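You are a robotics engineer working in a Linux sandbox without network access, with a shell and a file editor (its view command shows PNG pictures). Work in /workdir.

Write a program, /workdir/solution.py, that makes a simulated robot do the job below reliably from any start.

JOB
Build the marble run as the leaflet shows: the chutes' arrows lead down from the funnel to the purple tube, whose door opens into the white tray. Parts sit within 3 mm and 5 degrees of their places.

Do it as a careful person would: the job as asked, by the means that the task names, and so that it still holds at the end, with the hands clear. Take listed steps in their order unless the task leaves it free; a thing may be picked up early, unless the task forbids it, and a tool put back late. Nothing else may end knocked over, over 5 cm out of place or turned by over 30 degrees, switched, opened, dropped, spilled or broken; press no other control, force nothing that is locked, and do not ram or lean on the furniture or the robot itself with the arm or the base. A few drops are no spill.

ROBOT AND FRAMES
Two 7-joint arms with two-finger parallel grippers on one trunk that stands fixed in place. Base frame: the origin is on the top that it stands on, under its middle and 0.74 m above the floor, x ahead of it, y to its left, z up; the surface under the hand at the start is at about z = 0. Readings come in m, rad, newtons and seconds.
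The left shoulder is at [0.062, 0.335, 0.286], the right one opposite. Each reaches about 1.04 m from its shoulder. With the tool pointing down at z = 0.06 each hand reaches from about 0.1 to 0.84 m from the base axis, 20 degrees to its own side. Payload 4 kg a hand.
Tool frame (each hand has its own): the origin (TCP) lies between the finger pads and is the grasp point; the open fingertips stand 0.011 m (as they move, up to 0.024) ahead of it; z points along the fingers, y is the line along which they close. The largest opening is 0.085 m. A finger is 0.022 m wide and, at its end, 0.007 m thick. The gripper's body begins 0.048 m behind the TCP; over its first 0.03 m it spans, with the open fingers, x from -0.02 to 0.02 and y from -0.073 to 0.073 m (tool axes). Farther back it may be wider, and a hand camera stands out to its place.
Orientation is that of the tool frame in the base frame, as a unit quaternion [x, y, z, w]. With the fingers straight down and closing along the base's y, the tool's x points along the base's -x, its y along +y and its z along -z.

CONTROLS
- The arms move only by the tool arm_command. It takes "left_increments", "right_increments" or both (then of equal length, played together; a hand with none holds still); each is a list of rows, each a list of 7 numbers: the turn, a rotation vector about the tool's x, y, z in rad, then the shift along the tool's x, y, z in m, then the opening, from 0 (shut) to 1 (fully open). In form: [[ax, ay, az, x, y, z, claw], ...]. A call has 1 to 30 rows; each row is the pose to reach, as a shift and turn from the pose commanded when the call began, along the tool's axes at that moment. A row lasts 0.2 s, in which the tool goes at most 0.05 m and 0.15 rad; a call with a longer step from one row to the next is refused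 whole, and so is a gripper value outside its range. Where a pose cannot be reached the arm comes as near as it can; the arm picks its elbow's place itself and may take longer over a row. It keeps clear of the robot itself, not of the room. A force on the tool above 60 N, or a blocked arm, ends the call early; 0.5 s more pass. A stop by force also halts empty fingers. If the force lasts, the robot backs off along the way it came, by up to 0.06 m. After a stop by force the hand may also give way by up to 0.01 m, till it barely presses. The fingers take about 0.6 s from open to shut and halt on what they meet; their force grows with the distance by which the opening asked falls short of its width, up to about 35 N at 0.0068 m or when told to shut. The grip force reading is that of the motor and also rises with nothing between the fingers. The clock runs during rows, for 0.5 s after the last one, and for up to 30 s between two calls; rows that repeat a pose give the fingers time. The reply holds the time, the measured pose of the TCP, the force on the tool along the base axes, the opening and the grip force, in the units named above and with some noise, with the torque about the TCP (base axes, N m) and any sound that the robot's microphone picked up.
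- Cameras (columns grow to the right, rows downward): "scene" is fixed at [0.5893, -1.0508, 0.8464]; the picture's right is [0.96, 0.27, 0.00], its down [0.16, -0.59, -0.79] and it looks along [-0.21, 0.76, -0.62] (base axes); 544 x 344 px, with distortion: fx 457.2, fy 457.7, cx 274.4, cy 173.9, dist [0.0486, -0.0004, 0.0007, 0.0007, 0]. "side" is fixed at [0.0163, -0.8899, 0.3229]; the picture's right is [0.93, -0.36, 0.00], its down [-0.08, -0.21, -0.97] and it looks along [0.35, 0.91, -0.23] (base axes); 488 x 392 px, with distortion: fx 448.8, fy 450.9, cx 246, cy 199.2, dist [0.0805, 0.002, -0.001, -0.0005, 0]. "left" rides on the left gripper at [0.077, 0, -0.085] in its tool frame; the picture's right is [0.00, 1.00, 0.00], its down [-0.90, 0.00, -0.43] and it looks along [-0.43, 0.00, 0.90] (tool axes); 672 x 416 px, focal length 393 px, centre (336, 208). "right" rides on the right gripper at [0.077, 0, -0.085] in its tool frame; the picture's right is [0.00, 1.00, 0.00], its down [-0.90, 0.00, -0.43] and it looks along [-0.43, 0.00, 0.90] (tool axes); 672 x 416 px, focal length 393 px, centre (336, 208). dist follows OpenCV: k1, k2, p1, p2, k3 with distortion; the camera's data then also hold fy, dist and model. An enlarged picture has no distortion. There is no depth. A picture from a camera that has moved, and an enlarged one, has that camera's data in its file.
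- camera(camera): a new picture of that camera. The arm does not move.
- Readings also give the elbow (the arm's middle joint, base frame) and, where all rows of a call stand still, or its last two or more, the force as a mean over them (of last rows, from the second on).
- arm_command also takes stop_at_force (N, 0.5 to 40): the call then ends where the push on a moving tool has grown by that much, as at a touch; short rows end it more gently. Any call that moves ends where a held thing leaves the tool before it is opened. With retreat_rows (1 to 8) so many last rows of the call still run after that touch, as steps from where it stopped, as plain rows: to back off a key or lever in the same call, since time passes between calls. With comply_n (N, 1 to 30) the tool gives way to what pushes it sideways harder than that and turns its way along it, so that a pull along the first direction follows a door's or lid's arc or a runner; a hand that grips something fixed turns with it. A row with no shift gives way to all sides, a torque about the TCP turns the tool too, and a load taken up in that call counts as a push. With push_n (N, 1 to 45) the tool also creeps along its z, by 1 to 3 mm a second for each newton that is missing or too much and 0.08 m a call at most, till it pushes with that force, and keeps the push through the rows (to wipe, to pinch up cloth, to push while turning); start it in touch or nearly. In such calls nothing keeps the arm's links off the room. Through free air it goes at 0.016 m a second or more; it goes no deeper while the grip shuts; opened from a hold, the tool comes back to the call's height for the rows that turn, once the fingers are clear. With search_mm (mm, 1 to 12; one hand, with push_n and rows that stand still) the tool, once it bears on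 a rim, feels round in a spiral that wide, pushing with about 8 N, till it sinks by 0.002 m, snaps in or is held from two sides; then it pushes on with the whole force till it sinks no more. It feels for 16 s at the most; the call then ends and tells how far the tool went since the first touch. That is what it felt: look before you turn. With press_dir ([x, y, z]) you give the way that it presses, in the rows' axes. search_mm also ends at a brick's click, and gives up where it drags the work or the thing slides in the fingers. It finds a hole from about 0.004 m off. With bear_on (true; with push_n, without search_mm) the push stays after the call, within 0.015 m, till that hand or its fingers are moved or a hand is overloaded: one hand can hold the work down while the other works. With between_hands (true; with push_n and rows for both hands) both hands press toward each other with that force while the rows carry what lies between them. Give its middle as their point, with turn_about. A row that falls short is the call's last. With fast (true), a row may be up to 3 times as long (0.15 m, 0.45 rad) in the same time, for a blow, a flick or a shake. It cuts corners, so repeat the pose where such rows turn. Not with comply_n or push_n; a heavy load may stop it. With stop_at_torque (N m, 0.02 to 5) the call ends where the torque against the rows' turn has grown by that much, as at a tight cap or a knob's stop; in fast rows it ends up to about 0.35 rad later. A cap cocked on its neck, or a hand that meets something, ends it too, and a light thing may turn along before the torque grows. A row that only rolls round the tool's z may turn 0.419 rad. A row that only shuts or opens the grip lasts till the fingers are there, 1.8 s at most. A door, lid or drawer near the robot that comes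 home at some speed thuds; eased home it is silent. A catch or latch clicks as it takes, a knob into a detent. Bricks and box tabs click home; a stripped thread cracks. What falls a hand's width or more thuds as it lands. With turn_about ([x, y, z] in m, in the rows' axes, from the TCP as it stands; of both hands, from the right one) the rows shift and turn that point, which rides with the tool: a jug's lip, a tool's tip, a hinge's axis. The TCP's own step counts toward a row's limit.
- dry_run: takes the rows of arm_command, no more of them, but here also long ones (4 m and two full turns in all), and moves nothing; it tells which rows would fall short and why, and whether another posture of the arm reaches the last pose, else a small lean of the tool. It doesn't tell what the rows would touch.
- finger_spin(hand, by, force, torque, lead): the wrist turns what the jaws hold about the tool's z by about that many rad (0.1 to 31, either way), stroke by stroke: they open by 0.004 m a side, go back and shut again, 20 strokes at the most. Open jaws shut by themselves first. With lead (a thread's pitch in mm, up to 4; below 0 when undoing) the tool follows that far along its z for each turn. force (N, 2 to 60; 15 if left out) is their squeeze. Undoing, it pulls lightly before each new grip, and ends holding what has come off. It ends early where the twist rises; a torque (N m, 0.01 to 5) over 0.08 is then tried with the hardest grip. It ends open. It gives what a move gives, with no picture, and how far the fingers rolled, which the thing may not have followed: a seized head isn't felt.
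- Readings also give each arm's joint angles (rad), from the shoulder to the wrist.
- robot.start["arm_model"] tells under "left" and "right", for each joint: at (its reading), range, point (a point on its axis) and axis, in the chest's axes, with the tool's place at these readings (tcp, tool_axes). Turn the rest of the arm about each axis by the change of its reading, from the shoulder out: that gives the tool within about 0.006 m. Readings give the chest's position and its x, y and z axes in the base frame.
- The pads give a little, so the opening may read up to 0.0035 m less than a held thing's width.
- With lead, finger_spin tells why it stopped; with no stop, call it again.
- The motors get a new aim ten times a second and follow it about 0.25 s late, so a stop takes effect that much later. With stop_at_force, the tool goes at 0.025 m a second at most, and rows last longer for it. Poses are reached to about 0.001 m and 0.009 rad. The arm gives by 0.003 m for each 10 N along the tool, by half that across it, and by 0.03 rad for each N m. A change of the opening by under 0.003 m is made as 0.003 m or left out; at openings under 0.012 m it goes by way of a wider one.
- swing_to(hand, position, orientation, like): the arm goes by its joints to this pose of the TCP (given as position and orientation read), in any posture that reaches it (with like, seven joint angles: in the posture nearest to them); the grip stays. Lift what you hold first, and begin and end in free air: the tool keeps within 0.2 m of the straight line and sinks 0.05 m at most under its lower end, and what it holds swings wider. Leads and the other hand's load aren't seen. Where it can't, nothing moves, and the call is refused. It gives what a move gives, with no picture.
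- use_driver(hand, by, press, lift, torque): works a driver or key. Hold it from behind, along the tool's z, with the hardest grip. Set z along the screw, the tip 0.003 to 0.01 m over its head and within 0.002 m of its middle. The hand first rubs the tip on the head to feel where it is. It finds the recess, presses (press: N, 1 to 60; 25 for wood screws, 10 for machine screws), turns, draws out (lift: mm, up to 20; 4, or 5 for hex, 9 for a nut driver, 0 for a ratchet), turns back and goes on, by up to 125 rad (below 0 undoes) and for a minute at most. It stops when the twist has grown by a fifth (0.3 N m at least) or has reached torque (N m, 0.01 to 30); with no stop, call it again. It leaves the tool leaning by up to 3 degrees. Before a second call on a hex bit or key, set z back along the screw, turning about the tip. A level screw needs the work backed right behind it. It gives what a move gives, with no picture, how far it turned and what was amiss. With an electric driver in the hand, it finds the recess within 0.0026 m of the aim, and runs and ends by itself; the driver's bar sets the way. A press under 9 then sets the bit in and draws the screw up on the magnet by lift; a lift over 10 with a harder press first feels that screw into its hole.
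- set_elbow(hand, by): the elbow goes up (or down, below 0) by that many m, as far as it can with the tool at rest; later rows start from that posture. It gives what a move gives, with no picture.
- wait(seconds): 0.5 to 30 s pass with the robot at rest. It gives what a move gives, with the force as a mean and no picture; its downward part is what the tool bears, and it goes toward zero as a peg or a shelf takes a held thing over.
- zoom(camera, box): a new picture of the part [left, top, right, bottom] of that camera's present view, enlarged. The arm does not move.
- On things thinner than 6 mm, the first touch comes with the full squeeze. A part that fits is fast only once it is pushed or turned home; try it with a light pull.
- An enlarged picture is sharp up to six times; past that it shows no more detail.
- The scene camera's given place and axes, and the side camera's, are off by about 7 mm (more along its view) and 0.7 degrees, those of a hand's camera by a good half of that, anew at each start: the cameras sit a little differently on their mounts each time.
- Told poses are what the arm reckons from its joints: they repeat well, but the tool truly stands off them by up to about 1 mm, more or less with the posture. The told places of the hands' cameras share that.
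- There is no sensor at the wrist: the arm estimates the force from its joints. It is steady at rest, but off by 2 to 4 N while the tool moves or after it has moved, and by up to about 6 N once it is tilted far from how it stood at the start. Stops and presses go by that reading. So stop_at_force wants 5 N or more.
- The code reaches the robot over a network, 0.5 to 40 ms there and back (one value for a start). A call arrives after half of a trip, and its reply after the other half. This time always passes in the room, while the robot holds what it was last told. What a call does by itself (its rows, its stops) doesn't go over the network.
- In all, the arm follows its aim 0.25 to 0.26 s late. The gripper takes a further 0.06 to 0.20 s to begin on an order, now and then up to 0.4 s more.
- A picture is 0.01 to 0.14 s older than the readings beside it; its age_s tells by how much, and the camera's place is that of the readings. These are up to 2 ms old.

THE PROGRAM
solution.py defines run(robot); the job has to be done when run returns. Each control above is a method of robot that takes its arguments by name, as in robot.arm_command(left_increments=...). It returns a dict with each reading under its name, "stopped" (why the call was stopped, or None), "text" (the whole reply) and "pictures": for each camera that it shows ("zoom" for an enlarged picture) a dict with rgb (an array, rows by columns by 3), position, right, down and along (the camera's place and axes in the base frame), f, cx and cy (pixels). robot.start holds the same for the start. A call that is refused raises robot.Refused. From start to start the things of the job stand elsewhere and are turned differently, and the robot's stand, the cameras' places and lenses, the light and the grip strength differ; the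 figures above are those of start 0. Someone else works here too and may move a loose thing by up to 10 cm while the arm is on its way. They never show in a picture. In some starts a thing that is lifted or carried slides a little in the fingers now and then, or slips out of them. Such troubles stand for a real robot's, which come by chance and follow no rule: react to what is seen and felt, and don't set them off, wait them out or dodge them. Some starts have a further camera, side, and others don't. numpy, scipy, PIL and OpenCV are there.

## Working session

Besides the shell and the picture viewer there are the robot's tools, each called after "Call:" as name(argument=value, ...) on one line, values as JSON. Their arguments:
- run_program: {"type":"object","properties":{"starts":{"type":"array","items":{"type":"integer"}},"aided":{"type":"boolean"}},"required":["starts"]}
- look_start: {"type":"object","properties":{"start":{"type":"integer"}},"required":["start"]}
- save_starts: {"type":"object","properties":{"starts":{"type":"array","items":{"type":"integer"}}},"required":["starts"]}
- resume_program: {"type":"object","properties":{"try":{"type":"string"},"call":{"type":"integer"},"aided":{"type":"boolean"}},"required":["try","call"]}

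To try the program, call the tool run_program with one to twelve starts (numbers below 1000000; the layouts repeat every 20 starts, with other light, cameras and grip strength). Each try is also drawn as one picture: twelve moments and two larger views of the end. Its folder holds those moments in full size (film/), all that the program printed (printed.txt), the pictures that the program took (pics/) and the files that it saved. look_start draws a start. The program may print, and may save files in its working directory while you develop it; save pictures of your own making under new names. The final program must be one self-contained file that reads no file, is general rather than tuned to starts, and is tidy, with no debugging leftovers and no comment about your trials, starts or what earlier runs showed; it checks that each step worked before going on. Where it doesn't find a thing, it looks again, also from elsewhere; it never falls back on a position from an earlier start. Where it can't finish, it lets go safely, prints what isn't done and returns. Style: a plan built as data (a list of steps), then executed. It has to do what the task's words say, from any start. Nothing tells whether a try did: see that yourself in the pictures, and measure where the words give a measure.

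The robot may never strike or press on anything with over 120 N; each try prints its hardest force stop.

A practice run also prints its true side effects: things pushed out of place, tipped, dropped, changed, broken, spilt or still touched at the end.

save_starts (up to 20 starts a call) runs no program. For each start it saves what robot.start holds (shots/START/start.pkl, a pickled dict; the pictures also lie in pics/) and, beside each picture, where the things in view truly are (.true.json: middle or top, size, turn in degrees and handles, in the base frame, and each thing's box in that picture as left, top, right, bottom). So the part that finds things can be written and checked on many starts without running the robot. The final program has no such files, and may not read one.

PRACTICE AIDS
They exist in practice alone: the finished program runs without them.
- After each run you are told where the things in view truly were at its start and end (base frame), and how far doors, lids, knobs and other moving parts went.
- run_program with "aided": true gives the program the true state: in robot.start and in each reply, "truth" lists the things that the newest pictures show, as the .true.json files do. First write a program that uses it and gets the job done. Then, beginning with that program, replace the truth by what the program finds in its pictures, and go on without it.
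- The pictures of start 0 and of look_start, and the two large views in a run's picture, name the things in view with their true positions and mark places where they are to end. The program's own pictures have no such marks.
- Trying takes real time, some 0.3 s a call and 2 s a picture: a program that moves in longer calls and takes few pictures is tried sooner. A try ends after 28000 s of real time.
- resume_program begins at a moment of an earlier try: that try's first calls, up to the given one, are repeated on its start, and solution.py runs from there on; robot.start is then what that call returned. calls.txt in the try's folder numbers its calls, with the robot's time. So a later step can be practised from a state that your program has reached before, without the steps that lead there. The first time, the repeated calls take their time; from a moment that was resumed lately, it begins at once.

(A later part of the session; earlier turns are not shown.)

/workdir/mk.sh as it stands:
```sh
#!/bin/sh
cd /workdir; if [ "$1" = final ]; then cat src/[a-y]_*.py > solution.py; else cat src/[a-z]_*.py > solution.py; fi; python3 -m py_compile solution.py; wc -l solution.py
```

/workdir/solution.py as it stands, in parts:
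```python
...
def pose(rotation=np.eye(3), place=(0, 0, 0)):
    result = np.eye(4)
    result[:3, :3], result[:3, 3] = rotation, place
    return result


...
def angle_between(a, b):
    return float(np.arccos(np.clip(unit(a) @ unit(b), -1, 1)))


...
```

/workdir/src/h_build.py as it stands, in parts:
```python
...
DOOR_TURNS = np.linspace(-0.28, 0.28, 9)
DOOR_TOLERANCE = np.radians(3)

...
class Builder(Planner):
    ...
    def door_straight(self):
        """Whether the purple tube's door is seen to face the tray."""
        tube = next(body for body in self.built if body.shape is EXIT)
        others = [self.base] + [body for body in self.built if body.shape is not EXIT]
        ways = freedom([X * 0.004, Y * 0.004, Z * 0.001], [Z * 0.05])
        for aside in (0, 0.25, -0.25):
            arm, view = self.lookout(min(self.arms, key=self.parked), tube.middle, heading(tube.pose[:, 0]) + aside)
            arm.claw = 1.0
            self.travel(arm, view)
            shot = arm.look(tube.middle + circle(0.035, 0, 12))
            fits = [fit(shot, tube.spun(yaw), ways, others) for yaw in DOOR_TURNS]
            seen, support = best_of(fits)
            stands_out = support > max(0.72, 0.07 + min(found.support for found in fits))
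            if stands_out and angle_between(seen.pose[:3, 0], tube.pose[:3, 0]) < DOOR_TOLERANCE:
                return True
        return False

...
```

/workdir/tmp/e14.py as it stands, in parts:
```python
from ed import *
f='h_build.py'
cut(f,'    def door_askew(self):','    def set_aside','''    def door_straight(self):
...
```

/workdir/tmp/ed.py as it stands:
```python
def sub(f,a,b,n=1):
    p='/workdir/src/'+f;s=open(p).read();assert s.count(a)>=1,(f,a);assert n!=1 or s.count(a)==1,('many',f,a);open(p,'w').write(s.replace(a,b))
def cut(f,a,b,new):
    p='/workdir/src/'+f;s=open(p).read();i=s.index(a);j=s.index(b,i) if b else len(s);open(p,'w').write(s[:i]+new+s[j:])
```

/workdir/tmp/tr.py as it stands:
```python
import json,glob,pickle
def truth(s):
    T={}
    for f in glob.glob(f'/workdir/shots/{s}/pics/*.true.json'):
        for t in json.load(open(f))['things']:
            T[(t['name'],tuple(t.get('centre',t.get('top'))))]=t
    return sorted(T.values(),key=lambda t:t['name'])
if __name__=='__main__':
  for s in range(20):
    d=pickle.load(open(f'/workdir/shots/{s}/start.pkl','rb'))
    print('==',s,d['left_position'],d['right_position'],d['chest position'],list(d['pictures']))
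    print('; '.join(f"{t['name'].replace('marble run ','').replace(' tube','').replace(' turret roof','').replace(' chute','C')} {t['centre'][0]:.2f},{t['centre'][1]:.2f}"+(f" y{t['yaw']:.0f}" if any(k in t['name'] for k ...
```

```bash
cd /workdir && for s in 6 9; do grep -E "DOOR|best.*purple.* 40|best.*purple.* 39|ASIDE|^.{0,12}cal" tmp/fk$s/log.txt | cut -c1-190; done; sed -n 1,12p tmp/fake.py | cut -c1-200; sed -n 72,109p tmp/fake.py | cut -c1-220
```

```text
[30 26] cal right [ 0.01 -0.06 -0.13] [-0.57  0.   -0.19] wooden base [260. 200.  13.] yaw 93.0 lean 0.0 [np.float64(0.7300000000000013), np.float64(0.73)]
[43 48] cal left [ 0.12  0.03 -0.17] [-0.2  -0.49  0.1 ] wooden base [260. 200.  13.] yaw 93.0 lean 0.0 [np.float64(0.7300000000000013), np.float64(0.73)]
[79 99]     best 0.91 0.82 0.86 0.88 0.88 0.88 0.88 0.85 0.85 purple tube [284.9 201.3  40. ] yaw -11.7 lean 0.0
[81 99]     best 0.93 0.88 0.92 0.91 0.95 0.94 0.94 0.83 0.81 purple tube [284.8 201.3  39.9] yaw 6.9 lean 0.0
[83 100]     best 0.83 0.83 0.85 0.96 0.95 0.91 0.90 0.88 0.93 purple tube [284.7 201.4  39.7] yaw 1.5 lean 0.0
[83 100]   DOOR True
[151 170]     best 0.81 0.63 0.73 0.75 0.75 0.76 0.76 0.70 0.53 purple tube [284.9 201.3  40. ] yaw -12.0 lean 0.0
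[153 170]     best 0.88 0.74 0.74 0.83 0.89 0.89 0.90 0.67 0.65 purple tube [284.9 201.3  40.1] yaw 7.1 lean 0.0
[155 171]     best 0.69 0.66 0.93 0.89 0.95 0.82 0.77 0.77 0.88 purple tube [284.9 201.4  40. ] yaw 1.4 lean 0.0
[155 171]   DOOR True
[30 25] cal right [ 0.03  0.   -0.13] [-0.26 -0.11 -0.17] wooden base [391.  -3.  13.] yaw 137.0 lean 0.0 [np.float64(0.7300000000000013), np.float64(0.73)]
[43 46] cal left [-0.04  0.06 -0.15] [-0.1   0.12  0.18] wooden base [391.  -3.  13.] yaw 137.0 lean 0.0 [np.float64(0.7300000000000013), np.float64(0.73)]
[73 85]     best 0.88 0.87 0.87 0.91 0.91 0.91 0.81 0.86 0.85 purple tube [408.   15.3  40.1] yaw 44.3 lean 0.0
[73 85]   DOOR True
[142 155]     best 0.55 0.63 0.62 0.75 0.75 0.66 0.66 0.57 0.75 purple tube [407.9  15.2  39.9] yaw 45.1 lean 0.0
[142 155]   DOOR True
"""crude stand-in robot: kinematic, painter's renderer. usage: fake.py START [name=value..]"""
import sys,os,pickle,glob
sys.path.insert(0,'/workdir/tmp')
S=int(sys.argv[1]);OPT=dict(a.split('=') for a in sys.argv[2:])
D='/workdir/tmp/fk%s'%OPT.get('d',S);os.makedirs(D,exist_ok=True);os.chdir(D)
exec(compile(open('/workdir/solution.py').read(),'/workdir/solution.py','exec'))
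from tr import truth
CAMERA=pose(np.column_stack([Y, turn(Y, -0.4445) @ -X, turn(Y, -0.4445) @ Z]), (0.0768, 0, -0.0848))
KIND={'marble run base':'wooden base','purple exit tube':'purple tube','pink turret roof':'pink roof'}
RGB=dict(yellow=(230,195,30),orange=(235,110,30),red=(210,40,40),pink=(235,130,180),purple=(130,70,190),blue=(50,100,220),teal=(30,170,165),green=(50,170,70),wooden=(205,165,110))
def mesh(shape):
    F=[];n=28
                if s.base.shape.solid(apply(inverse(s.base.pose),n.corners)).any(): n.pose[2,3]+=.001
            if n.corners[:,2].min()<.016 and all(min(o.distance(n.corners).min(),n.distance(o.corners).min())>0 for o in rest if o is not s.base): break
        b.pose=n.pose;print('   fell',b.kind,(b.middle/MM).round(1),'lean %.0f'%np.degrees(b.lean),'on base',(apply(inverse(s.base.pose),b.middle)/MM).round())
    def arm_command(s,**k):
        h='left' if 'left_increments' in k else 'right';p0=s.pose[h];hits=set()
        if s.placed==int(OPT.get('shove',-1)) and s.held: OPT['shove']=-1;c=shifted(about(s.base.middle,turn(Z,.15)),(.01,.015,0));[setattr(o,'pose',c@o.pose) for o in s.things if(o is s.base or o.pose[2,3]>.01) and o is
        for r in k[h+'_increments']:
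            s.t+=.2;p=s.pose[h]=p0@pose(turn(r[:3],1),r[3:6]);w=r[6]*.085
            if h in s.held:
                b,rel=s.held[h];b.pose=p@rel
                if w>s.w[h]: del s.held[h];s.settle(b);s.w[h]=w
            else:
                tip=fingertip(w);pts=grid(np.linspace(-.011,.011,8),np.arange(-s.w[h]/2,s.w[h]/2,.0002),np.linspace(tip-.038,tip,20)).reshape(-1,3);s.w[h]=w
                for b in s.things:
                    if b is s.base or length(b.middle-p[:3,3])>.1: continue
                    y=pts[b.shape.solid(apply(inverse(b.pose)@p,pts),0),1]
                    if len(y) and np.ptp(y)>w: s.w[h]=np.ptp(y);s.held[h]=(b,shifted(inverse(p)@b.pose,-Y*(y.min()+y.max())/2));break
            P=apply(p,gripper_points(round(s.w[h]+.002,3)));mine=s.held.get(h,[None])[0]
            for b in s.things:
                if b is not mine and length(b.middle-p[:3,3])<.3:
                    if b.shape.solid(apply(inverse(b.pose),P)).any(): hits.add('hand-'+b.kind)
                    if mine and b.shape.solid(apply(inverse(b.pose),mine.corners),-.0013).sum()>12: hits.add('load-'+b.kind)
            if P[:,2].min()<0: hits.add('table')
        if hits: print('   HIT',hits,'t',round(s.t))
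        return s.reply()
    def swing_to(s,hand,position,orientation,like): s.pose[hand]=pose(Rotation.from_quat(orientation).as_matrix(),position);return s.reply()
    def set_elbow(s,**k): return s.reply()
    def render(s,h,box=(0,0,672,416)):
        cam=s.pose[h]@CAMERA;k=672/(box[2]-box[0]);f=393*k;c=(np.array([336,208])-box[:2])*k;im=np.empty((832,1344,3),np.uint8);im[:]=(125,150,129);Q=[];C=[];K=[]
        x,y=s.leaf[:2];leaf=apply(inverse(cam),[(x-.08,y-.2,0),(x-.08,y+.2,0),(x+.07,y+.2,.2),(x+.07,y-.2,.2)])
        if leaf[:,2].min()>.01: cv2.fillConvexPoly(im,((c+f*leaf[:,:2]/leaf[:,2:])*2).astype(np.int32),(230,230,230))
        for b in s.things:
            F,W=MESH[b.shape];F=apply(b.pose,F);n=unit(np.cross(F[:,2]-F[:,0],F[:,3]-F[:,1]));v=cam[:3,3]-F.mean(1);L=apply(inverse(cam),F)
            px=(c+f*L[...,:2]/np.maximum(L[...,2:],.01))*2;ok=((n*v).sum(1)>0)&(L[...,2].min(1)>.01)&(px.max(1)>0).all(1)&(px.min(1)<(1344,832)).all(1)
            col=np.where(W[:,None],(235,235,235),RGB[b.colour])*(.5+.12*(b is s.base)*(F[...,2].min(1)>.02)+.35*np.maximum(n@(.3,.2,.93),0)+.15*(n*unit(v)).sum(1))[:,None]
            Q+=list((px[ok]*8-4).round().astype(np.int32));C+=col[ok].tolist();K+=list((length(v)-.012*W+(F[...,2].max(1)<.0141)*(b is s.base)*.015)[ok])
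        for i in np.argsort(K)[::-1]: cv2.fillConvexPoly(im,Q[i],C[i],shift=3)
        return dict(rgb=cv2.resize(im,(672,416),interpolation=cv2.INTER_AREA),position=cam[:3,3],right=cam[:3,0],down=cam[:3,1],along=cam[:3,2],f=f,cx=c[0],cy=c[1])
```

```bash
cd /workdir/tmp && cat > e15.py <<'E'
from ed import *
f='h_build.py'
sub(f,'''            stands_out = support > max(0.72, 0.07 + min(found.support for found in fits))
            if stands_out and angle_between(seen.pose[:3, 0], tube.pose[:3, 0]) < DOOR_TOLERANCE:
                return True
''','''            if support > max(0.72, 0.07 + min(found.support for found in fits)):
                return angle_between(seen.pose[:3, 0], tube.pose[:3, 0]) < DOOR_TOLERANCE
''')
sub(f,'np.radians(3)','np.radians(3.5)')
E
python3 e15.py && cd .. && ./mk.sh && grep -n "'p':" solution.py | cut -c1-60 && timeout 300 python3 -u tmp/fake.py 12 2>&1 | cut -c1-100 | tail -3
```

```text
2043 solution.py
2011:_INJ = {'p': 0.0, 'left': None, 'dice': None}
Trying again, as a part does not sit as it should.
The marble run is built.
END [('blu', 0, 70, 112), ('gre', -28, 23, 76), ('ora', 27, 23, 148), ('pin', 0, -25, 217), ('pin', 
```

Call:
run_program(starts=[1043,1044,1047,1048,1050,1052,1053,1056])

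```text
start 1043: the program ran to its end; ended at 647 s after 389 calls; force stops 0; side effects: none; picture: runs/028_start1043/film.png
truly, at the start (base frame, m): marble run base middle [0.403, 0.073, 0.015], turned -85.0 degrees; purple exit tube middle [0.414, -0.21, 0.022], turned 9.0 degrees; yellow tube middle [0.53, -0.104, 0.022], turned 79.0 degrees; yellow tube middle [0.252, -0.185, 0.022], turned -93.0 degrees; yellow tube middle [0.393, -0.271, 0.022], turned -94.0 degrees; yellow tube middle [0.311, -0.188, 0.022], turned -13.0 degrees; yellow tube middle [0.304, -0.104, 0.022], turned -158.0 degrees; green chute middle [0.402, 0.35, 0.022], turned 80.0 degrees; blue chute middle [0.182, 0.104, 0.022], turned -86.0 degrees; orange chute middle [0.498, 0.301, 0.022], turned 102.0 degrees; red chute middle [0.201, 0.286, 0.022], turned -96.0 degrees; teal funnel middle [0.126, -0.219, 0.019], turned -4.0 degrees; pink turret roof middle [0.383, -0.114, 0.019], turned 88.0 degrees; pink turret roof middle [0.542, -0.274, 0.019], turned -95.0 degrees; jupiter ball middle [0.421, -0.375, 0.052], turned -170.0 degrees; marble run leaflet middle [0.674, 0.12, 0.133], turned -87.0 degrees
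truly, at the end (base frame, m): marble run base middle [0.403, 0.073, 0.015], turned -85.0 degrees; purple exit tube middle [0.378, 0.071, 0.04], turned -175.0 degrees; yellow tube middle [0.478, 0.024, 0.04], turned 84.0 degrees; yellow tube middle [0.47, 0.133, 0.148], turned -42.0 degrees; yellow tube middle [0.379, 0.071, 0.112], turned -60.0 degrees; yellow tube middle [0.478, 0.023, 0.076], turned 22.0 degrees; yellow tube middle [0.469, 0.133, 0.04], turned -124.0 degrees; green chute middle [0.424, 0.102, 0.076], turned -146.0 degrees; blue chute middle [0.473, 0.078, 0.112], turned 94.0 degrees; orange chute middle [0.428, 0.047, 0.148], turned -26.0 degrees; red chute middle [0.424, 0.102, 0.184], turned -146.0 degrees; teal funnel middle [0.47, 0.132, 0.217], turned 45.0 degrees; pink turret roof middle [0.477, 0.023, 0.181], turned 107.0 degrees; pink turret roof middle [0.379, 0.071, 0.217], turned -45.0 degrees; jupiter ball middle [0.421, -0.375, 0.052], turned -170.0 degrees; venus ball middle [0.423, -0.437, 0.038], turned 110.0 degrees
The marble run is built.

start 1044: the program ran to its end; ended at 873 s after 484 calls; force stops 0; side effects: none; picture: runs/028_start1044/film.png
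truly, at the start (base frame, m): marble run base middle [0.258, -0.02, 0.015], turned -90.0 degrees; purple exit tube middle [0.112, 0.018, 0.022], turned 175.0 degrees; yellow tube middle [0.11, 0.088, 0.022], turned 145.0 degrees; yellow tube middle [0.175, -0.251, 0.022], turned -89.0 degrees; yellow tube middle [0.236, -0.364, 0.022], turned -10.0 degrees; yellow tube middle [0.089, -0.055, 0.022], turned 143.0 degrees; yellow tube middle [0.242, -0.211, 0.022], turned 119.0 degrees; blue chute middle [0.049, 0.159, 0.022], turned -177.0 degrees; orange chute middle [0.389, 0.226, 0.022], turned -82.0 degrees; red chute middle [0.216, 0.198, 0.022], turned 84.0 degrees; teal funnel middle [0.391, -0.384, 0.019], turned -40.0 degrees; pink turret roof middle [0.069, -0.164, 0.019], turned 40.0 degrees; pink turret roof middle [0.402, 0.062, 0.019], turned -79.0 degrees; marble run leaflet middle [0.554, -0.004, 0.133], turned -85.0 degrees; jupiter ball middle [0.321, -0.475, 0.052], turned -170.0 degrees; venus ball middle [0.323, -0.537, 0.038], turned 110.0 degrees
truly, at the end (base frame, m): marble run base middle [0.256, -0.021, 0.015], turned -90.0 degrees; purple exit tube middle [0.232, -0.021, 0.04], turned -178.0 degrees; yellow tube middle [0.327, 0.034, 0.04], turned 115.0 degrees; yellow tube middle [0.327, -0.076, 0.076], turned -58.0 degrees; yellow tube middle [0.328, 0.034, 0.148], turned -39.0 degrees; yellow tube middle [0.232, -0.021, 0.112], turned 157.0 degrees; yellow tube middle [0.327, -0.076, 0.04], turned 120.0 degrees; green chute middle [0.279, 0.006, 0.076], turned -150.0 degrees; blue chute middle [0.327, -0.021, 0.112], turned 90.0 degrees; orange chute middle [0.28, -0.049, 0.148], turned -30.0 degrees; red chute middle [0.28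, 0.007, 0.184], turned -150.0 degrees; teal funnel middle [0.328, 0.034, 0.217], turned 21.0 degrees; pink turret roof middle [0.327, -0.077, 0.181], turned 70.0 degrees; pink turret roof middle [0.232, -0.021, 0.217], turned -63.0 degrees; jupiter ball middle [0.321, -0.475, 0.052], turned -170.0 degrees; venus ball middle [0.323, -0.537, 0.038], turned 110.0 degrees
Trying again, as the purple tube did not come up with the hand.
Trying again, as the blue chute did not come up with the hand.
The marble run is built.

start 1047: the program ran to its end; ended at 680 s after 402 calls; force stops 0; side effects: none; picture: runs/028_start1047/film.png
truly, at the start (base frame, m): marble run base middle [0.387, -0.016, 0.015], turned -90.0 degrees; purple exit tube middle [0.278, -0.236, 0.022], turned 92.0 degrees; yellow tube middle [0.166, -0.222, 0.022], turned 168.0 degrees; yellow tube middle [0.489, -0.394, 0.022], turned 75.0 degrees; yellow tube middle [0.194, -0.047, 0.022], turned 160.0 degrees; yellow tube middle [0.2, -0.376, 0.022], turned 109.0 degrees; yellow tube middle [0.291, -0.152, 0.022], turned -145.0 degrees; green chute middle [0.139, 0.125, 0.022], turned 97.0 degrees; blue chute middle [0.215, 0.208, 0.022], turned -94.0 degrees; orange chute middle [0.405, 0.186, 0.022], turned 105.0 degrees; red chute middle [0.312, 0.229, 0.022], turned 108.0 degrees; teal funnel middle [0.347, -0.269, 0.019], turned 4.0 degrees; pink turret roof middle [0.379, -0.409, 0.019], turned 168.0 degrees; pink turret roof middle [0.464, -0.271, 0.019], turned -66.0 degrees; marble run leaflet middle [0.643, 0.087, 0.133], turned -97.0 degrees; jupiter ball middle [0.421, -0.475, 0.052], turned -170.0 degrees
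truly, at the end (base frame, m): marble run base middle [0.387, -0.015, 0.015], turned -90.0 degrees; purple exit tube middle [0.362, -0.016, 0.04], turned -180.0 degrees; yellow tube middle [0.457, -0.07, 0.076], turned -162.0 degrees; yellow tube middle [0.362, -0.015, 0.112], turned 135.0 degrees; yellow tube middle [0.457, -0.07, 0.04], turned 175.0 degrees; yellow tube middle [0.457, 0.04, 0.148], turned 154.0 degrees; yellow tube middle [0.457, 0.04, 0.04], turned -114.0 degrees; green chute middle [0.41, 0.012, 0.076], turned -150.0 degrees; blue chute middle [0.457, -0.015, 0.112], turned 90.0 degrees; orange chute middle [0.409, -0.043, 0.148], turned -30.0 degrees; red chute middle [0.409, 0.012, 0.184], turned -150.0 degrees; teal funnel middle [0.457, 0.039, 0.217], turned 34.0 degrees; pink turret roof middle [0.362, -0.015, 0.217], turned -161.0 degrees; pink turret roof middle [0.457, -0.07, 0.181], turned -35.0 degrees; jupiter ball middle [0.421, -0.475, 0.052], turned -170.0 degrees; venus ball middle [0.423, -0.537, 0.038], turned 110.0 degrees
The marble run is built.

start 1048: the program ran to its end; ended at 660 s after 401 calls; force stops 0; side effects: none; picture: runs/028_start1048/film.png
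truly, at the start (base frame, m): marble run base middle [0.313, 0.025, 0.015], turned 178.0 degrees; purple exit tube middle [0.299, -0.177, 0.022], turned -73.0 degrees; yellow tube middle [0.225, -0.24, 0.022], turned 125.0 degrees; yellow tube middle [0.089, -0.006, 0.022], turned -107.0 degrees; yellow tube middle [0.391, -0.163, 0.022], turned 110.0 degrees; yellow tube middle [0.133, -0.106, 0.022], turned 76.0 degrees; yellow tube middle [0.448, -0.075, 0.022], turned -152.0 degrees; green chute middle [0.408, 0.346, 0.022], turned -82.0 degrees; blue chute middle [0.21, 0.299, 0.022], turned -139.0 degrees; orange chute middle [0.479, 0.139, 0.022], turned -93.0 degrees; red chute middle [0.34, 0.308, 0.022], turned 92.0 degrees; teal funnel middle [0.493, -0.283, 0.019], turned 27.0 degrees; pink turret roof middle [0.522, -0.02, 0.019], turned -25.0 degrees; pink turret roof middle [0.133, -0.236, 0.019], turned -1.0 degrees; jupiter ball middle [0.421, -0.375, 0.052], turned -170.0 degrees; red marble middle [0.608, -0.24, 0.017], turned 90.0 degrees
truly, at the end (base frame, m): marble run base middle [0.313, 0.025, 0.015], turned 178.0 degrees; purple exit tube middle [0.314, 0.05, 0.04], turned 88.0 degrees; yellow tube middle [0.257, -0.044, 0.076], turned 138.0 degrees; yellow tube middle [0.367, -0.047, 0.148], turned -94.0 degrees; yellow tube middle [0.256, -0.043, 0.04], turned 108.0 degrees; yellow tube middle [0.315, 0.05, 0.112], turned 104.0 degrees; yellow tube middle [0.366, -0.047, 0.04], turned -169.0 degrees; green chute middle [0.34, 0.002, 0.076], turned 118.0 degrees; blue chute middle [0.312, -0.045, 0.112], turned -2.0 degrees; orange chute middle [0.286, 0.003, 0.148], turned -122.0 degrees; red chute middle [0.341, 0.001, 0.184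], turned 118.0 degrees; teal funnel middle [0.367, -0.048, 0.217], turned 70.0 degrees; pink turret roof middle [0.256, -0.043, 0.181], turned -57.0 degrees; pink turret roof middle [0.315, 0.049, 0.217], turned 13.0 degrees; jupiter ball middle [0.421, -0.375, 0.052], turned -170.0 degrees; venus ball middle [0.423, -0.437, 0.038], turned 110.0 degrees
The marble run is built.

start 1050: the program ran to its end; ended at 632 s after 386 calls; force stops 0; side effects: none; picture: runs/028_start1050/film.png
truly, at the start (base frame, m): marble run base middle [0.403, 0.071, 0.015], turned -90.0 degrees; purple exit tube middle [0.159, -0.094, 0.022], turned 35.0 degrees; yellow tube middle [0.299, -0.212, 0.022], turned 107.0 degrees; yellow tube middle [0.467, -0.073, 0.022], turned 9.0 degrees; yellow tube middle [0.354, -0.112, 0.022], turned -145.0 degrees; yellow tube middle [0.392, -0.179, 0.022], turned 89.0 degrees; yellow tube middle [0.206, -0.207, 0.022], turned -40.0 degrees; green chute middle [0.394, 0.255, 0.022], turned -84.0 degrees; blue chute middle [0.091, 0.132, 0.022], turned 128.0 degrees; orange chute middle [0.474, 0.287, 0.022], turned 94.0 degrees; red chute middle [0.258, 0.252, 0.022], turned 93.0 degrees; teal funnel middle [0.112, 0.007, 0.019], turned -166.0 degrees; pink turret roof middle [0.249, -0.285, 0.019], turned 39.0 degrees; pink turret roof middle [0.283, -0.137, 0.019], turned 18.0 degrees; jupiter ball middle [0.421, -0.375, 0.052], turned -170.0 degrees; venus ball middle [0.423, -0.437, 0.038], turned 110.0 degrees
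truly, at the end (base frame, m): marble run base middle [0.402, 0.07, 0.015], turned -90.0 degrees; purple exit tube middle [0.378, 0.07, 0.04], turned 180.0 degrees; yellow tube middle [0.378, 0.071, 0.112], turned 136.0 degrees; yellow tube middle [0.472, 0.015, 0.04], turned 8.0 degrees; yellow tube middle [0.473, 0.125, 0.04], turned -115.0 degrees; yellow tube middle [0.472, 0.015, 0.076], turned 105.0 degrees; yellow tube middle [0.474, 0.125, 0.148], turned 4.0 degrees; green chute middle [0.425, 0.098, 0.076], turned -150.0 degrees; blue chute middle [0.473, 0.07, 0.112], turned 89.0 degrees; orange chute middle [0.425, 0.042, 0.148], turned -31.0 degrees; red chute middle [0.425, 0.098, 0.184], turned -151.0 degrees; teal funnel middle [0.473, 0.124, 0.217], turned -107.0 degrees; pink turret roof middle [0.378, 0.071, 0.217], turned 68.0 degrees; pink turret roof middle [0.472, 0.014, 0.181], turned 47.0 degrees; jupiter ball middle [0.421, -0.375, 0.052], turned -170.0 degrees; venus ball middle [0.423, -0.437, 0.038], turned 110.0 degrees
The marble run is built.

start 1052: the program ran to its end; ended at 633 s after 387 calls; force stops 0; side effects: none; picture: runs/028_start1052/film.png
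truly, at the start (base frame, m): marble run base middle [0.317, 0.036, 0.015], turned -88.0 degrees; purple exit tube middle [0.169, -0.101, 0.022], turned 146.0 degrees; yellow tube middle [0.243, -0.108, 0.022], turned -87.0 degrees; yellow tube middle [0.44, -0.27, 0.022], turned -91.0 degrees; yellow tube middle [0.214, -0.243, 0.022], turned 12.0 degrees; yellow tube middle [0.398, -0.2, 0.022], turned 71.0 degrees; yellow tube middle [0.103, -0.205, 0.022], turned 72.0 degrees; green chute middle [0.35, 0.26, 0.022], turned -92.0 degrees; blue chute middle [0.099, 0.195, 0.022], turned 95.0 degrees; orange chute middle [0.408, 0.286, 0.022], turned 88.0 degrees; red chute middle [0.212, 0.235, 0.022], turned 100.0 degrees; teal funnel middle [0.3, -0.211, 0.019], turned 39.0 degrees; pink turret roof middle [0.324, -0.307, 0.019], turned 175.0 degrees; pink turret roof middle [0.37, -0.095, 0.019], turned -89.0 degrees; marble run leaflet middle [0.557, 0.052, 0.133], turned -89.0 degrees; jupiter ball middle [0.371, -0.425, 0.052], turned -170.0 degrees
truly, at the end (base frame, m): marble run base middle [0.317, 0.036, 0.015], turned -88.0 degrees; purple exit tube middle [0.293, 0.036, 0.04], turned -177.0 degrees; yellow tube middle [0.386, 0.093, 0.04], turned -70.0 degrees; yellow tube middle [0.293, 0.036, 0.112], turned -45.0 degrees; yellow tube middle [0.39, -0.016, 0.076], turned 43.0 degrees; yellow tube middle [0.39, -0.016, 0.04], turned 88.0 degrees; yellow tube middle [0.387, 0.094, 0.148], turned 118.0 degrees; green chute middle [0.339, 0.065, 0.076], turned -148.0 degrees; blue chute middle [0.388, 0.038, 0.112], turned 92.0 degrees; orange chute middle [0.341, 0.009, 0.148], turned -29.0 degrees; red chute middle [0.34, 0.065, 0.184], turned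 -148.0 degrees; teal funnel middle [0.386, 0.094, 0.217], turned 71.0 degrees; pink turret roof middle [0.293, 0.036, 0.217], turned -153.0 degrees; pink turret roof middle [0.39, -0.017, 0.181], turned -88.0 degrees; jupiter ball middle [0.371, -0.425, 0.052], turned -170.0 degrees; venus ball middle [0.373, -0.487, 0.038], turned 110.0 degrees
Trying again, as the purple tube is no longer where it was.
The marble run is built.

start 1053: the program ran to its end; ended at 662 s after 391 calls; force stops 0; side effects: none; picture: runs/028_start1053/film.png
truly, at the start (base frame, m): marble run base middle [0.371, -0.064, 0.015], turned -80.0 degrees; purple exit tube middle [0.542, -0.311, 0.022], turned -54.0 degrees; yellow tube middle [0.433, -0.298, 0.022], turned 12.0 degrees; yellow tube middle [0.283, -0.295, 0.022], turned -103.0 degrees; yellow tube middle [0.189, 0.014, 0.022], turned 116.0 degrees; yellow tube middle [0.401, -0.217, 0.022], turned -130.0 degrees; yellow tube middle [0.214, -0.299, 0.022], turned -86.0 degrees; green chute middle [0.385, 0.201, 0.022], turned -90.0 degrees; blue chute middle [0.267, 0.148, 0.022], turned 97.0 degrees; orange chute middle [0.448, 0.128, 0.022], turned 93.0 degrees; red chute middle [0.331, 0.182, 0.022], turned 90.0 degrees; teal funnel middle [0.187, -0.198, 0.019], turned -141.0 degrees; pink turret roof middle [0.122, -0.092, 0.019], turned 117.0 degrees; pink turret roof middle [0.401, -0.37, 0.019], turned 48.0 degrees; jupiter ball middle [0.421, -0.475, 0.052], turned -170.0 degrees; venus ball middle [0.423, -0.537, 0.038], turned 110.0 degrees
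truly, at the end (base frame, m): marble run base middle [0.372, -0.064, 0.015], turned -80.0 degrees; purple exit tube middle [0.347, -0.068, 0.04], turned -172.0 degrees; yellow tube middle [0.347, -0.069, 0.112], turned 52.0 degrees; yellow tube middle [0.451, -0.106, 0.076], turned -109.0 degrees; yellow tube middle [0.431, 0.002, 0.04], turned 81.0 degrees; yellow tube middle [0.451, -0.106, 0.04], turned -121.0 degrees; yellow tube middle [0.432, 0.002, 0.148], turned -45.0 degrees; green chute middle [0.39, -0.033, 0.076], turned -140.0 degrees; blue chute middle [0.441, -0.052, 0.112], turned 100.0 degrees; orange chute middle [0.399, -0.088, 0.148], turned -20.0 degrees; red chute middle [0.389, -0.033, 0.184], turned -140.0 degrees; teal funnel middle [0.431, 0.002, 0.217], turned -101.0 degrees; pink turret roof middle [0.451, -0.107, 0.181], turned 98.0 degrees; pink turret roof middle [0.347, -0.069, 0.217], turned 88.0 degrees; jupiter ball middle [0.421, -0.475, 0.052], turned -170.0 degrees; venus ball middle [0.423, -0.537, 0.038], turned 110.0 degrees
The marble run is built.

start 1056: the program ran to its end; ended at 672 s after 385 calls; force stops 0; side effects: none; picture: runs/028_start1056/film.png
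truly, at the start (base frame, m): marble run base middle [0.328, 0.192, 0.015], turned -81.0 degrees; purple exit tube middle [0.133, 0.151, 0.022], turned 91.0 degrees; yellow tube middle [0.501, 0.196, 0.022], turned -35.0 degrees; yellow tube middle [0.263, -0.201, 0.022], turned -131.0 degrees; yellow tube middle [0.215, -0.131, 0.022], turned -157.0 degrees; yellow tube middle [0.223, 0.001, 0.022], turned -23.0 degrees; yellow tube middle [0.529, -0.156, 0.022], turned -93.0 degrees; green chute middle [0.44, 0.48, 0.022], turned -66.0 degrees; blue chute middle [0.153, 0.48, 0.022], turned 162.0 degrees; orange chute middle [0.35, 0.03, 0.022], turned -164.0 degrees; red chute middle [0.329, 0.408, 0.022], turned 84.0 degrees; teal funnel middle [0.134, -0.122, 0.019], turned 90.0 degrees; pink turret roof middle [0.315, -0.065, 0.019], turned -45.0 degrees; pink turret roof middle [0.449, -0.049, 0.019], turned 46.0 degrees; jupiter ball middle [0.421, -0.275, 0.052], turned -170.0 degrees; marble run leaflet middle [0.657, 0.184, 0.133], turned -92.0 degrees
truly, at the end (base frame, m): marble run base middle [0.328, 0.192, 0.015], turned -81.0 degrees; purple exit tube middle [0.303, 0.188, 0.04], turned -171.0 degrees; yellow tube middle [0.389, 0.258, 0.04], turned -31.0 degrees; yellow tube middle [0.389, 0.258, 0.148], turned -78.0 degrees; yellow tube middle [0.406, 0.149, 0.04], turned -104.0 degrees; yellow tube middle [0.406, 0.149, 0.076], turned 16.0 degrees; yellow tube middle [0.304, 0.189, 0.112], turned -55.0 degrees; green chute middle [0.346, 0.223, 0.076], turned -141.0 degrees; blue chute middle [0.397, 0.204, 0.112], turned 99.0 degrees; orange chute middle [0.355, 0.169, 0.148], turned -21.0 degrees; red chute middle [0.347, 0.224,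 0.184], turned -141.0 degrees; teal funnel middle [0.39, 0.258, 0.217], turned 159.0 degrees; pink turret roof middle [0.406, 0.149, 0.181], turned -22.0 degrees; pink turret roof middle [0.304, 0.189, 0.217], turned 73.0 degrees; sun ball middle [0.35, -0.721, 0.063], turned 30.0 degrees; saturn ball middle [0.423, -0.723, 0.048], turned 150.0 degrees
Trying again, as the pink roof is no longer where it was.
The marble run is built.
```

```bash
cd /workdir; grep -E "TROUBLE|SEARCH|STRAY|RESCUE|ASIDE|ROOM|PUT|STOP|SLID|SOUND|pick |push|search" runs/028_start1044/log.txt | cut -c1-230; for f in runs/028*/log.txt; do echo $f ins $(grep -c INSERT $f) push $(grep -c " push" $f) search $(grep -c " search" $f) slid $(grep -c SLID $f); done; grep -h " search" runs/02[68]*/log.txt | cut -c1-130
```

```text
[55 123] pick left cost 1.46 yaw 10 tilt 0 
[58 129]     STOP left stopped in row 4 (left hand): the held thing left the tool; the commanded pose is now the measured one [0.11 0.02 0.1 ] [-0.2  1.7 -0.9] 0.0272 [ 1.46  0.37  0.07  2.23 -0.04  0.54 -1.53]
[58 129] TROUBLE take the purple tube did not come up with the hand
[60 131] SEARCH purple tube
[87 189] STRAY purple tube [132.5  52.8  18.2] yaw 145.2 lean 90.8 0.81 spot [133.   52.   20.5]
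[87 189] RESCUE purple tube [132.5  52.8  18.2] yaw 145.2 lean 90.8
[104 227] STRAY purple tube [132.5  52.8  18.3] yaw 145.5 lean 90.7 0.84 spot [132.54  52.85  18.2 ]
[107 252] pick right cost 4.16 yaw 145 tilt 0 via w 44 tip [  0. -14.  22.]
[115 270]     STOP right stopped in row 5 (right hand): the force on the tool changed by as much as was asked; the commanded pose now lies on the row's line, as far along as the tool got [ 0.39 -0.26  0.03] [1.3 1.  1. ] 0.0436 [ 
[117 273] PUT purple tube [ 391.1 -261.8   18. ] yaw 28.6 lean 90.0 tilt -3
[117 273] RESCUE purple tube [ 391.1 -261.8   18. ] yaw 28.6 lean 90.0
[132 295] STRAY purple tube [ 366.2 -276.2   18. ] yaw 28.7 lean 90.9 0.86 spot [ 391.07 -261.85   18.  ]
[134 309] pick right cost 5.15 yaw 119 tilt 45 via w 36 tip [-0. -2. 28.]
[140 319]   load [21.87 -0.09 41.47] [-41.33   0.21] SLID
[142 324]     STOP right stopped in row 5 (right hand): the force on the tool changed by as much as was asked; the commanded pose now lies on the row's line, as far along as the tool got [ 0.39 -0.25  0.05] [-1.3  0.1  2.1] 0.036 
[144 327] PUT purple tube [ 404.1 -259.5   22. ] yaw 26.9 lean 0.0 tilt -46
[154 341] pick right cost 0.52 yaw -39 tilt 0 
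[163 357]     cmd [-0.22 -0.06 -5.56] f [-1.28 -0.08  7.13] push 
[165 375]     cmd [-2.1   0.73  0.71] f [ 1.08 -0.84  8.41] search 
[185 403] pick right cost 0.16 yaw 165 tilt 0 
[207 438] pick left cost 0.16 yaw -120 tilt 0 
[228 469] pick left cost 2.49 yaw -94 tilt -24 
[253 504] pick left cost 0.78 yaw 150 tilt 12 
[277 545] pick right cost 0.22 yaw 3 tilt 0 
[280 550]     STOP right stopped in row 4 (right hand): the held thing left the tool; the commanded pose is now the measured one [0.05 0.16 0.09] [-0.4  0.5  0.6] 0.0167 [ 1.57  0.66 -0.03  1.67  0.03  0.81 -1.57]
[280 550] TROUBLE take the blue chute did not come up with the hand
[282 553] SEARCH blue chute
[296 580] pick right cost 2.19 yaw 5 tilt 0 
[320 616] pick left cost 0.90 yaw -30 tilt -12 
[342 648] pick left cost 0.52 yaw -82 tilt 0 
[364 683] pick right cost 2.23 yaw 45 tilt -24 
[386 721] pick left cost 0.32 yaw -45 tilt 0 
[411 763] pick right cost 1.62 yaw 85 tilt 0 
[434 799] pick right cost 2.24 yaw 60 tilt -12 
[458 837] pick right cost 0.40 yaw -105 tilt 0 
runs/028_start1043/log.txt ins 13 push 1 search 0 slid 0
runs/028_start1044/log.txt ins 13 push 1 search 1 slid 1
runs/028_start1047/log.txt ins 13 push 3 search 2 slid 0
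runs/028_start1048/log.txt ins 13 push 3 search 0 slid 0
runs/028_start1050/log.txt ins 13 push 2 search 0 slid 0
runs/028_start1052/log.txt ins 13 push 1 search 0 slid 1
runs/028_start1053/log.txt ins 13 push 3 search 2 slid 0
runs/028_start1056/log.txt ins 13 push 0 search 0 slid 2
[109 201]     cmd [-0.39 -0.32  0.52] f [-1.5   1.15  8.06] search  it sank and bears again, or is held from
[190 390]     cmd [-0.24  0.4   0.49] f [ 0.75 -1.46  6.48] search : it sank and bears again, or is held fro
[242 463]     cmd [-1.01 -0.92  1.23] f [ 0.45 -1.78  7.82] search : it sank and bears again, or is held fro
[185 379]     cmd [0.72 0.28 0.38] f [-1.47 -0.74  8.49] search 
[165 375]     cmd [-2.1   0.73  0.71] f [ 1.08 -0.84  8.41] search 
[110 204]     cmd [-1.    0.07  0.38] f [-2.16  0.72  8.91] search  it sank and bears again, or is held from
[239 424]     cmd [-0.76  0.45  1.18] f [-1.2   0.09  8.69] search 
[124 241]     cmd [-1.08  0.65  1.15] f [-1.09 -2.07  7.1 ] search 
[282 498]     cmd [ 0.52 -0.14  0.56] f [ 0.34 -0.55  6.85] search  it sank and bears again, or is held from
```

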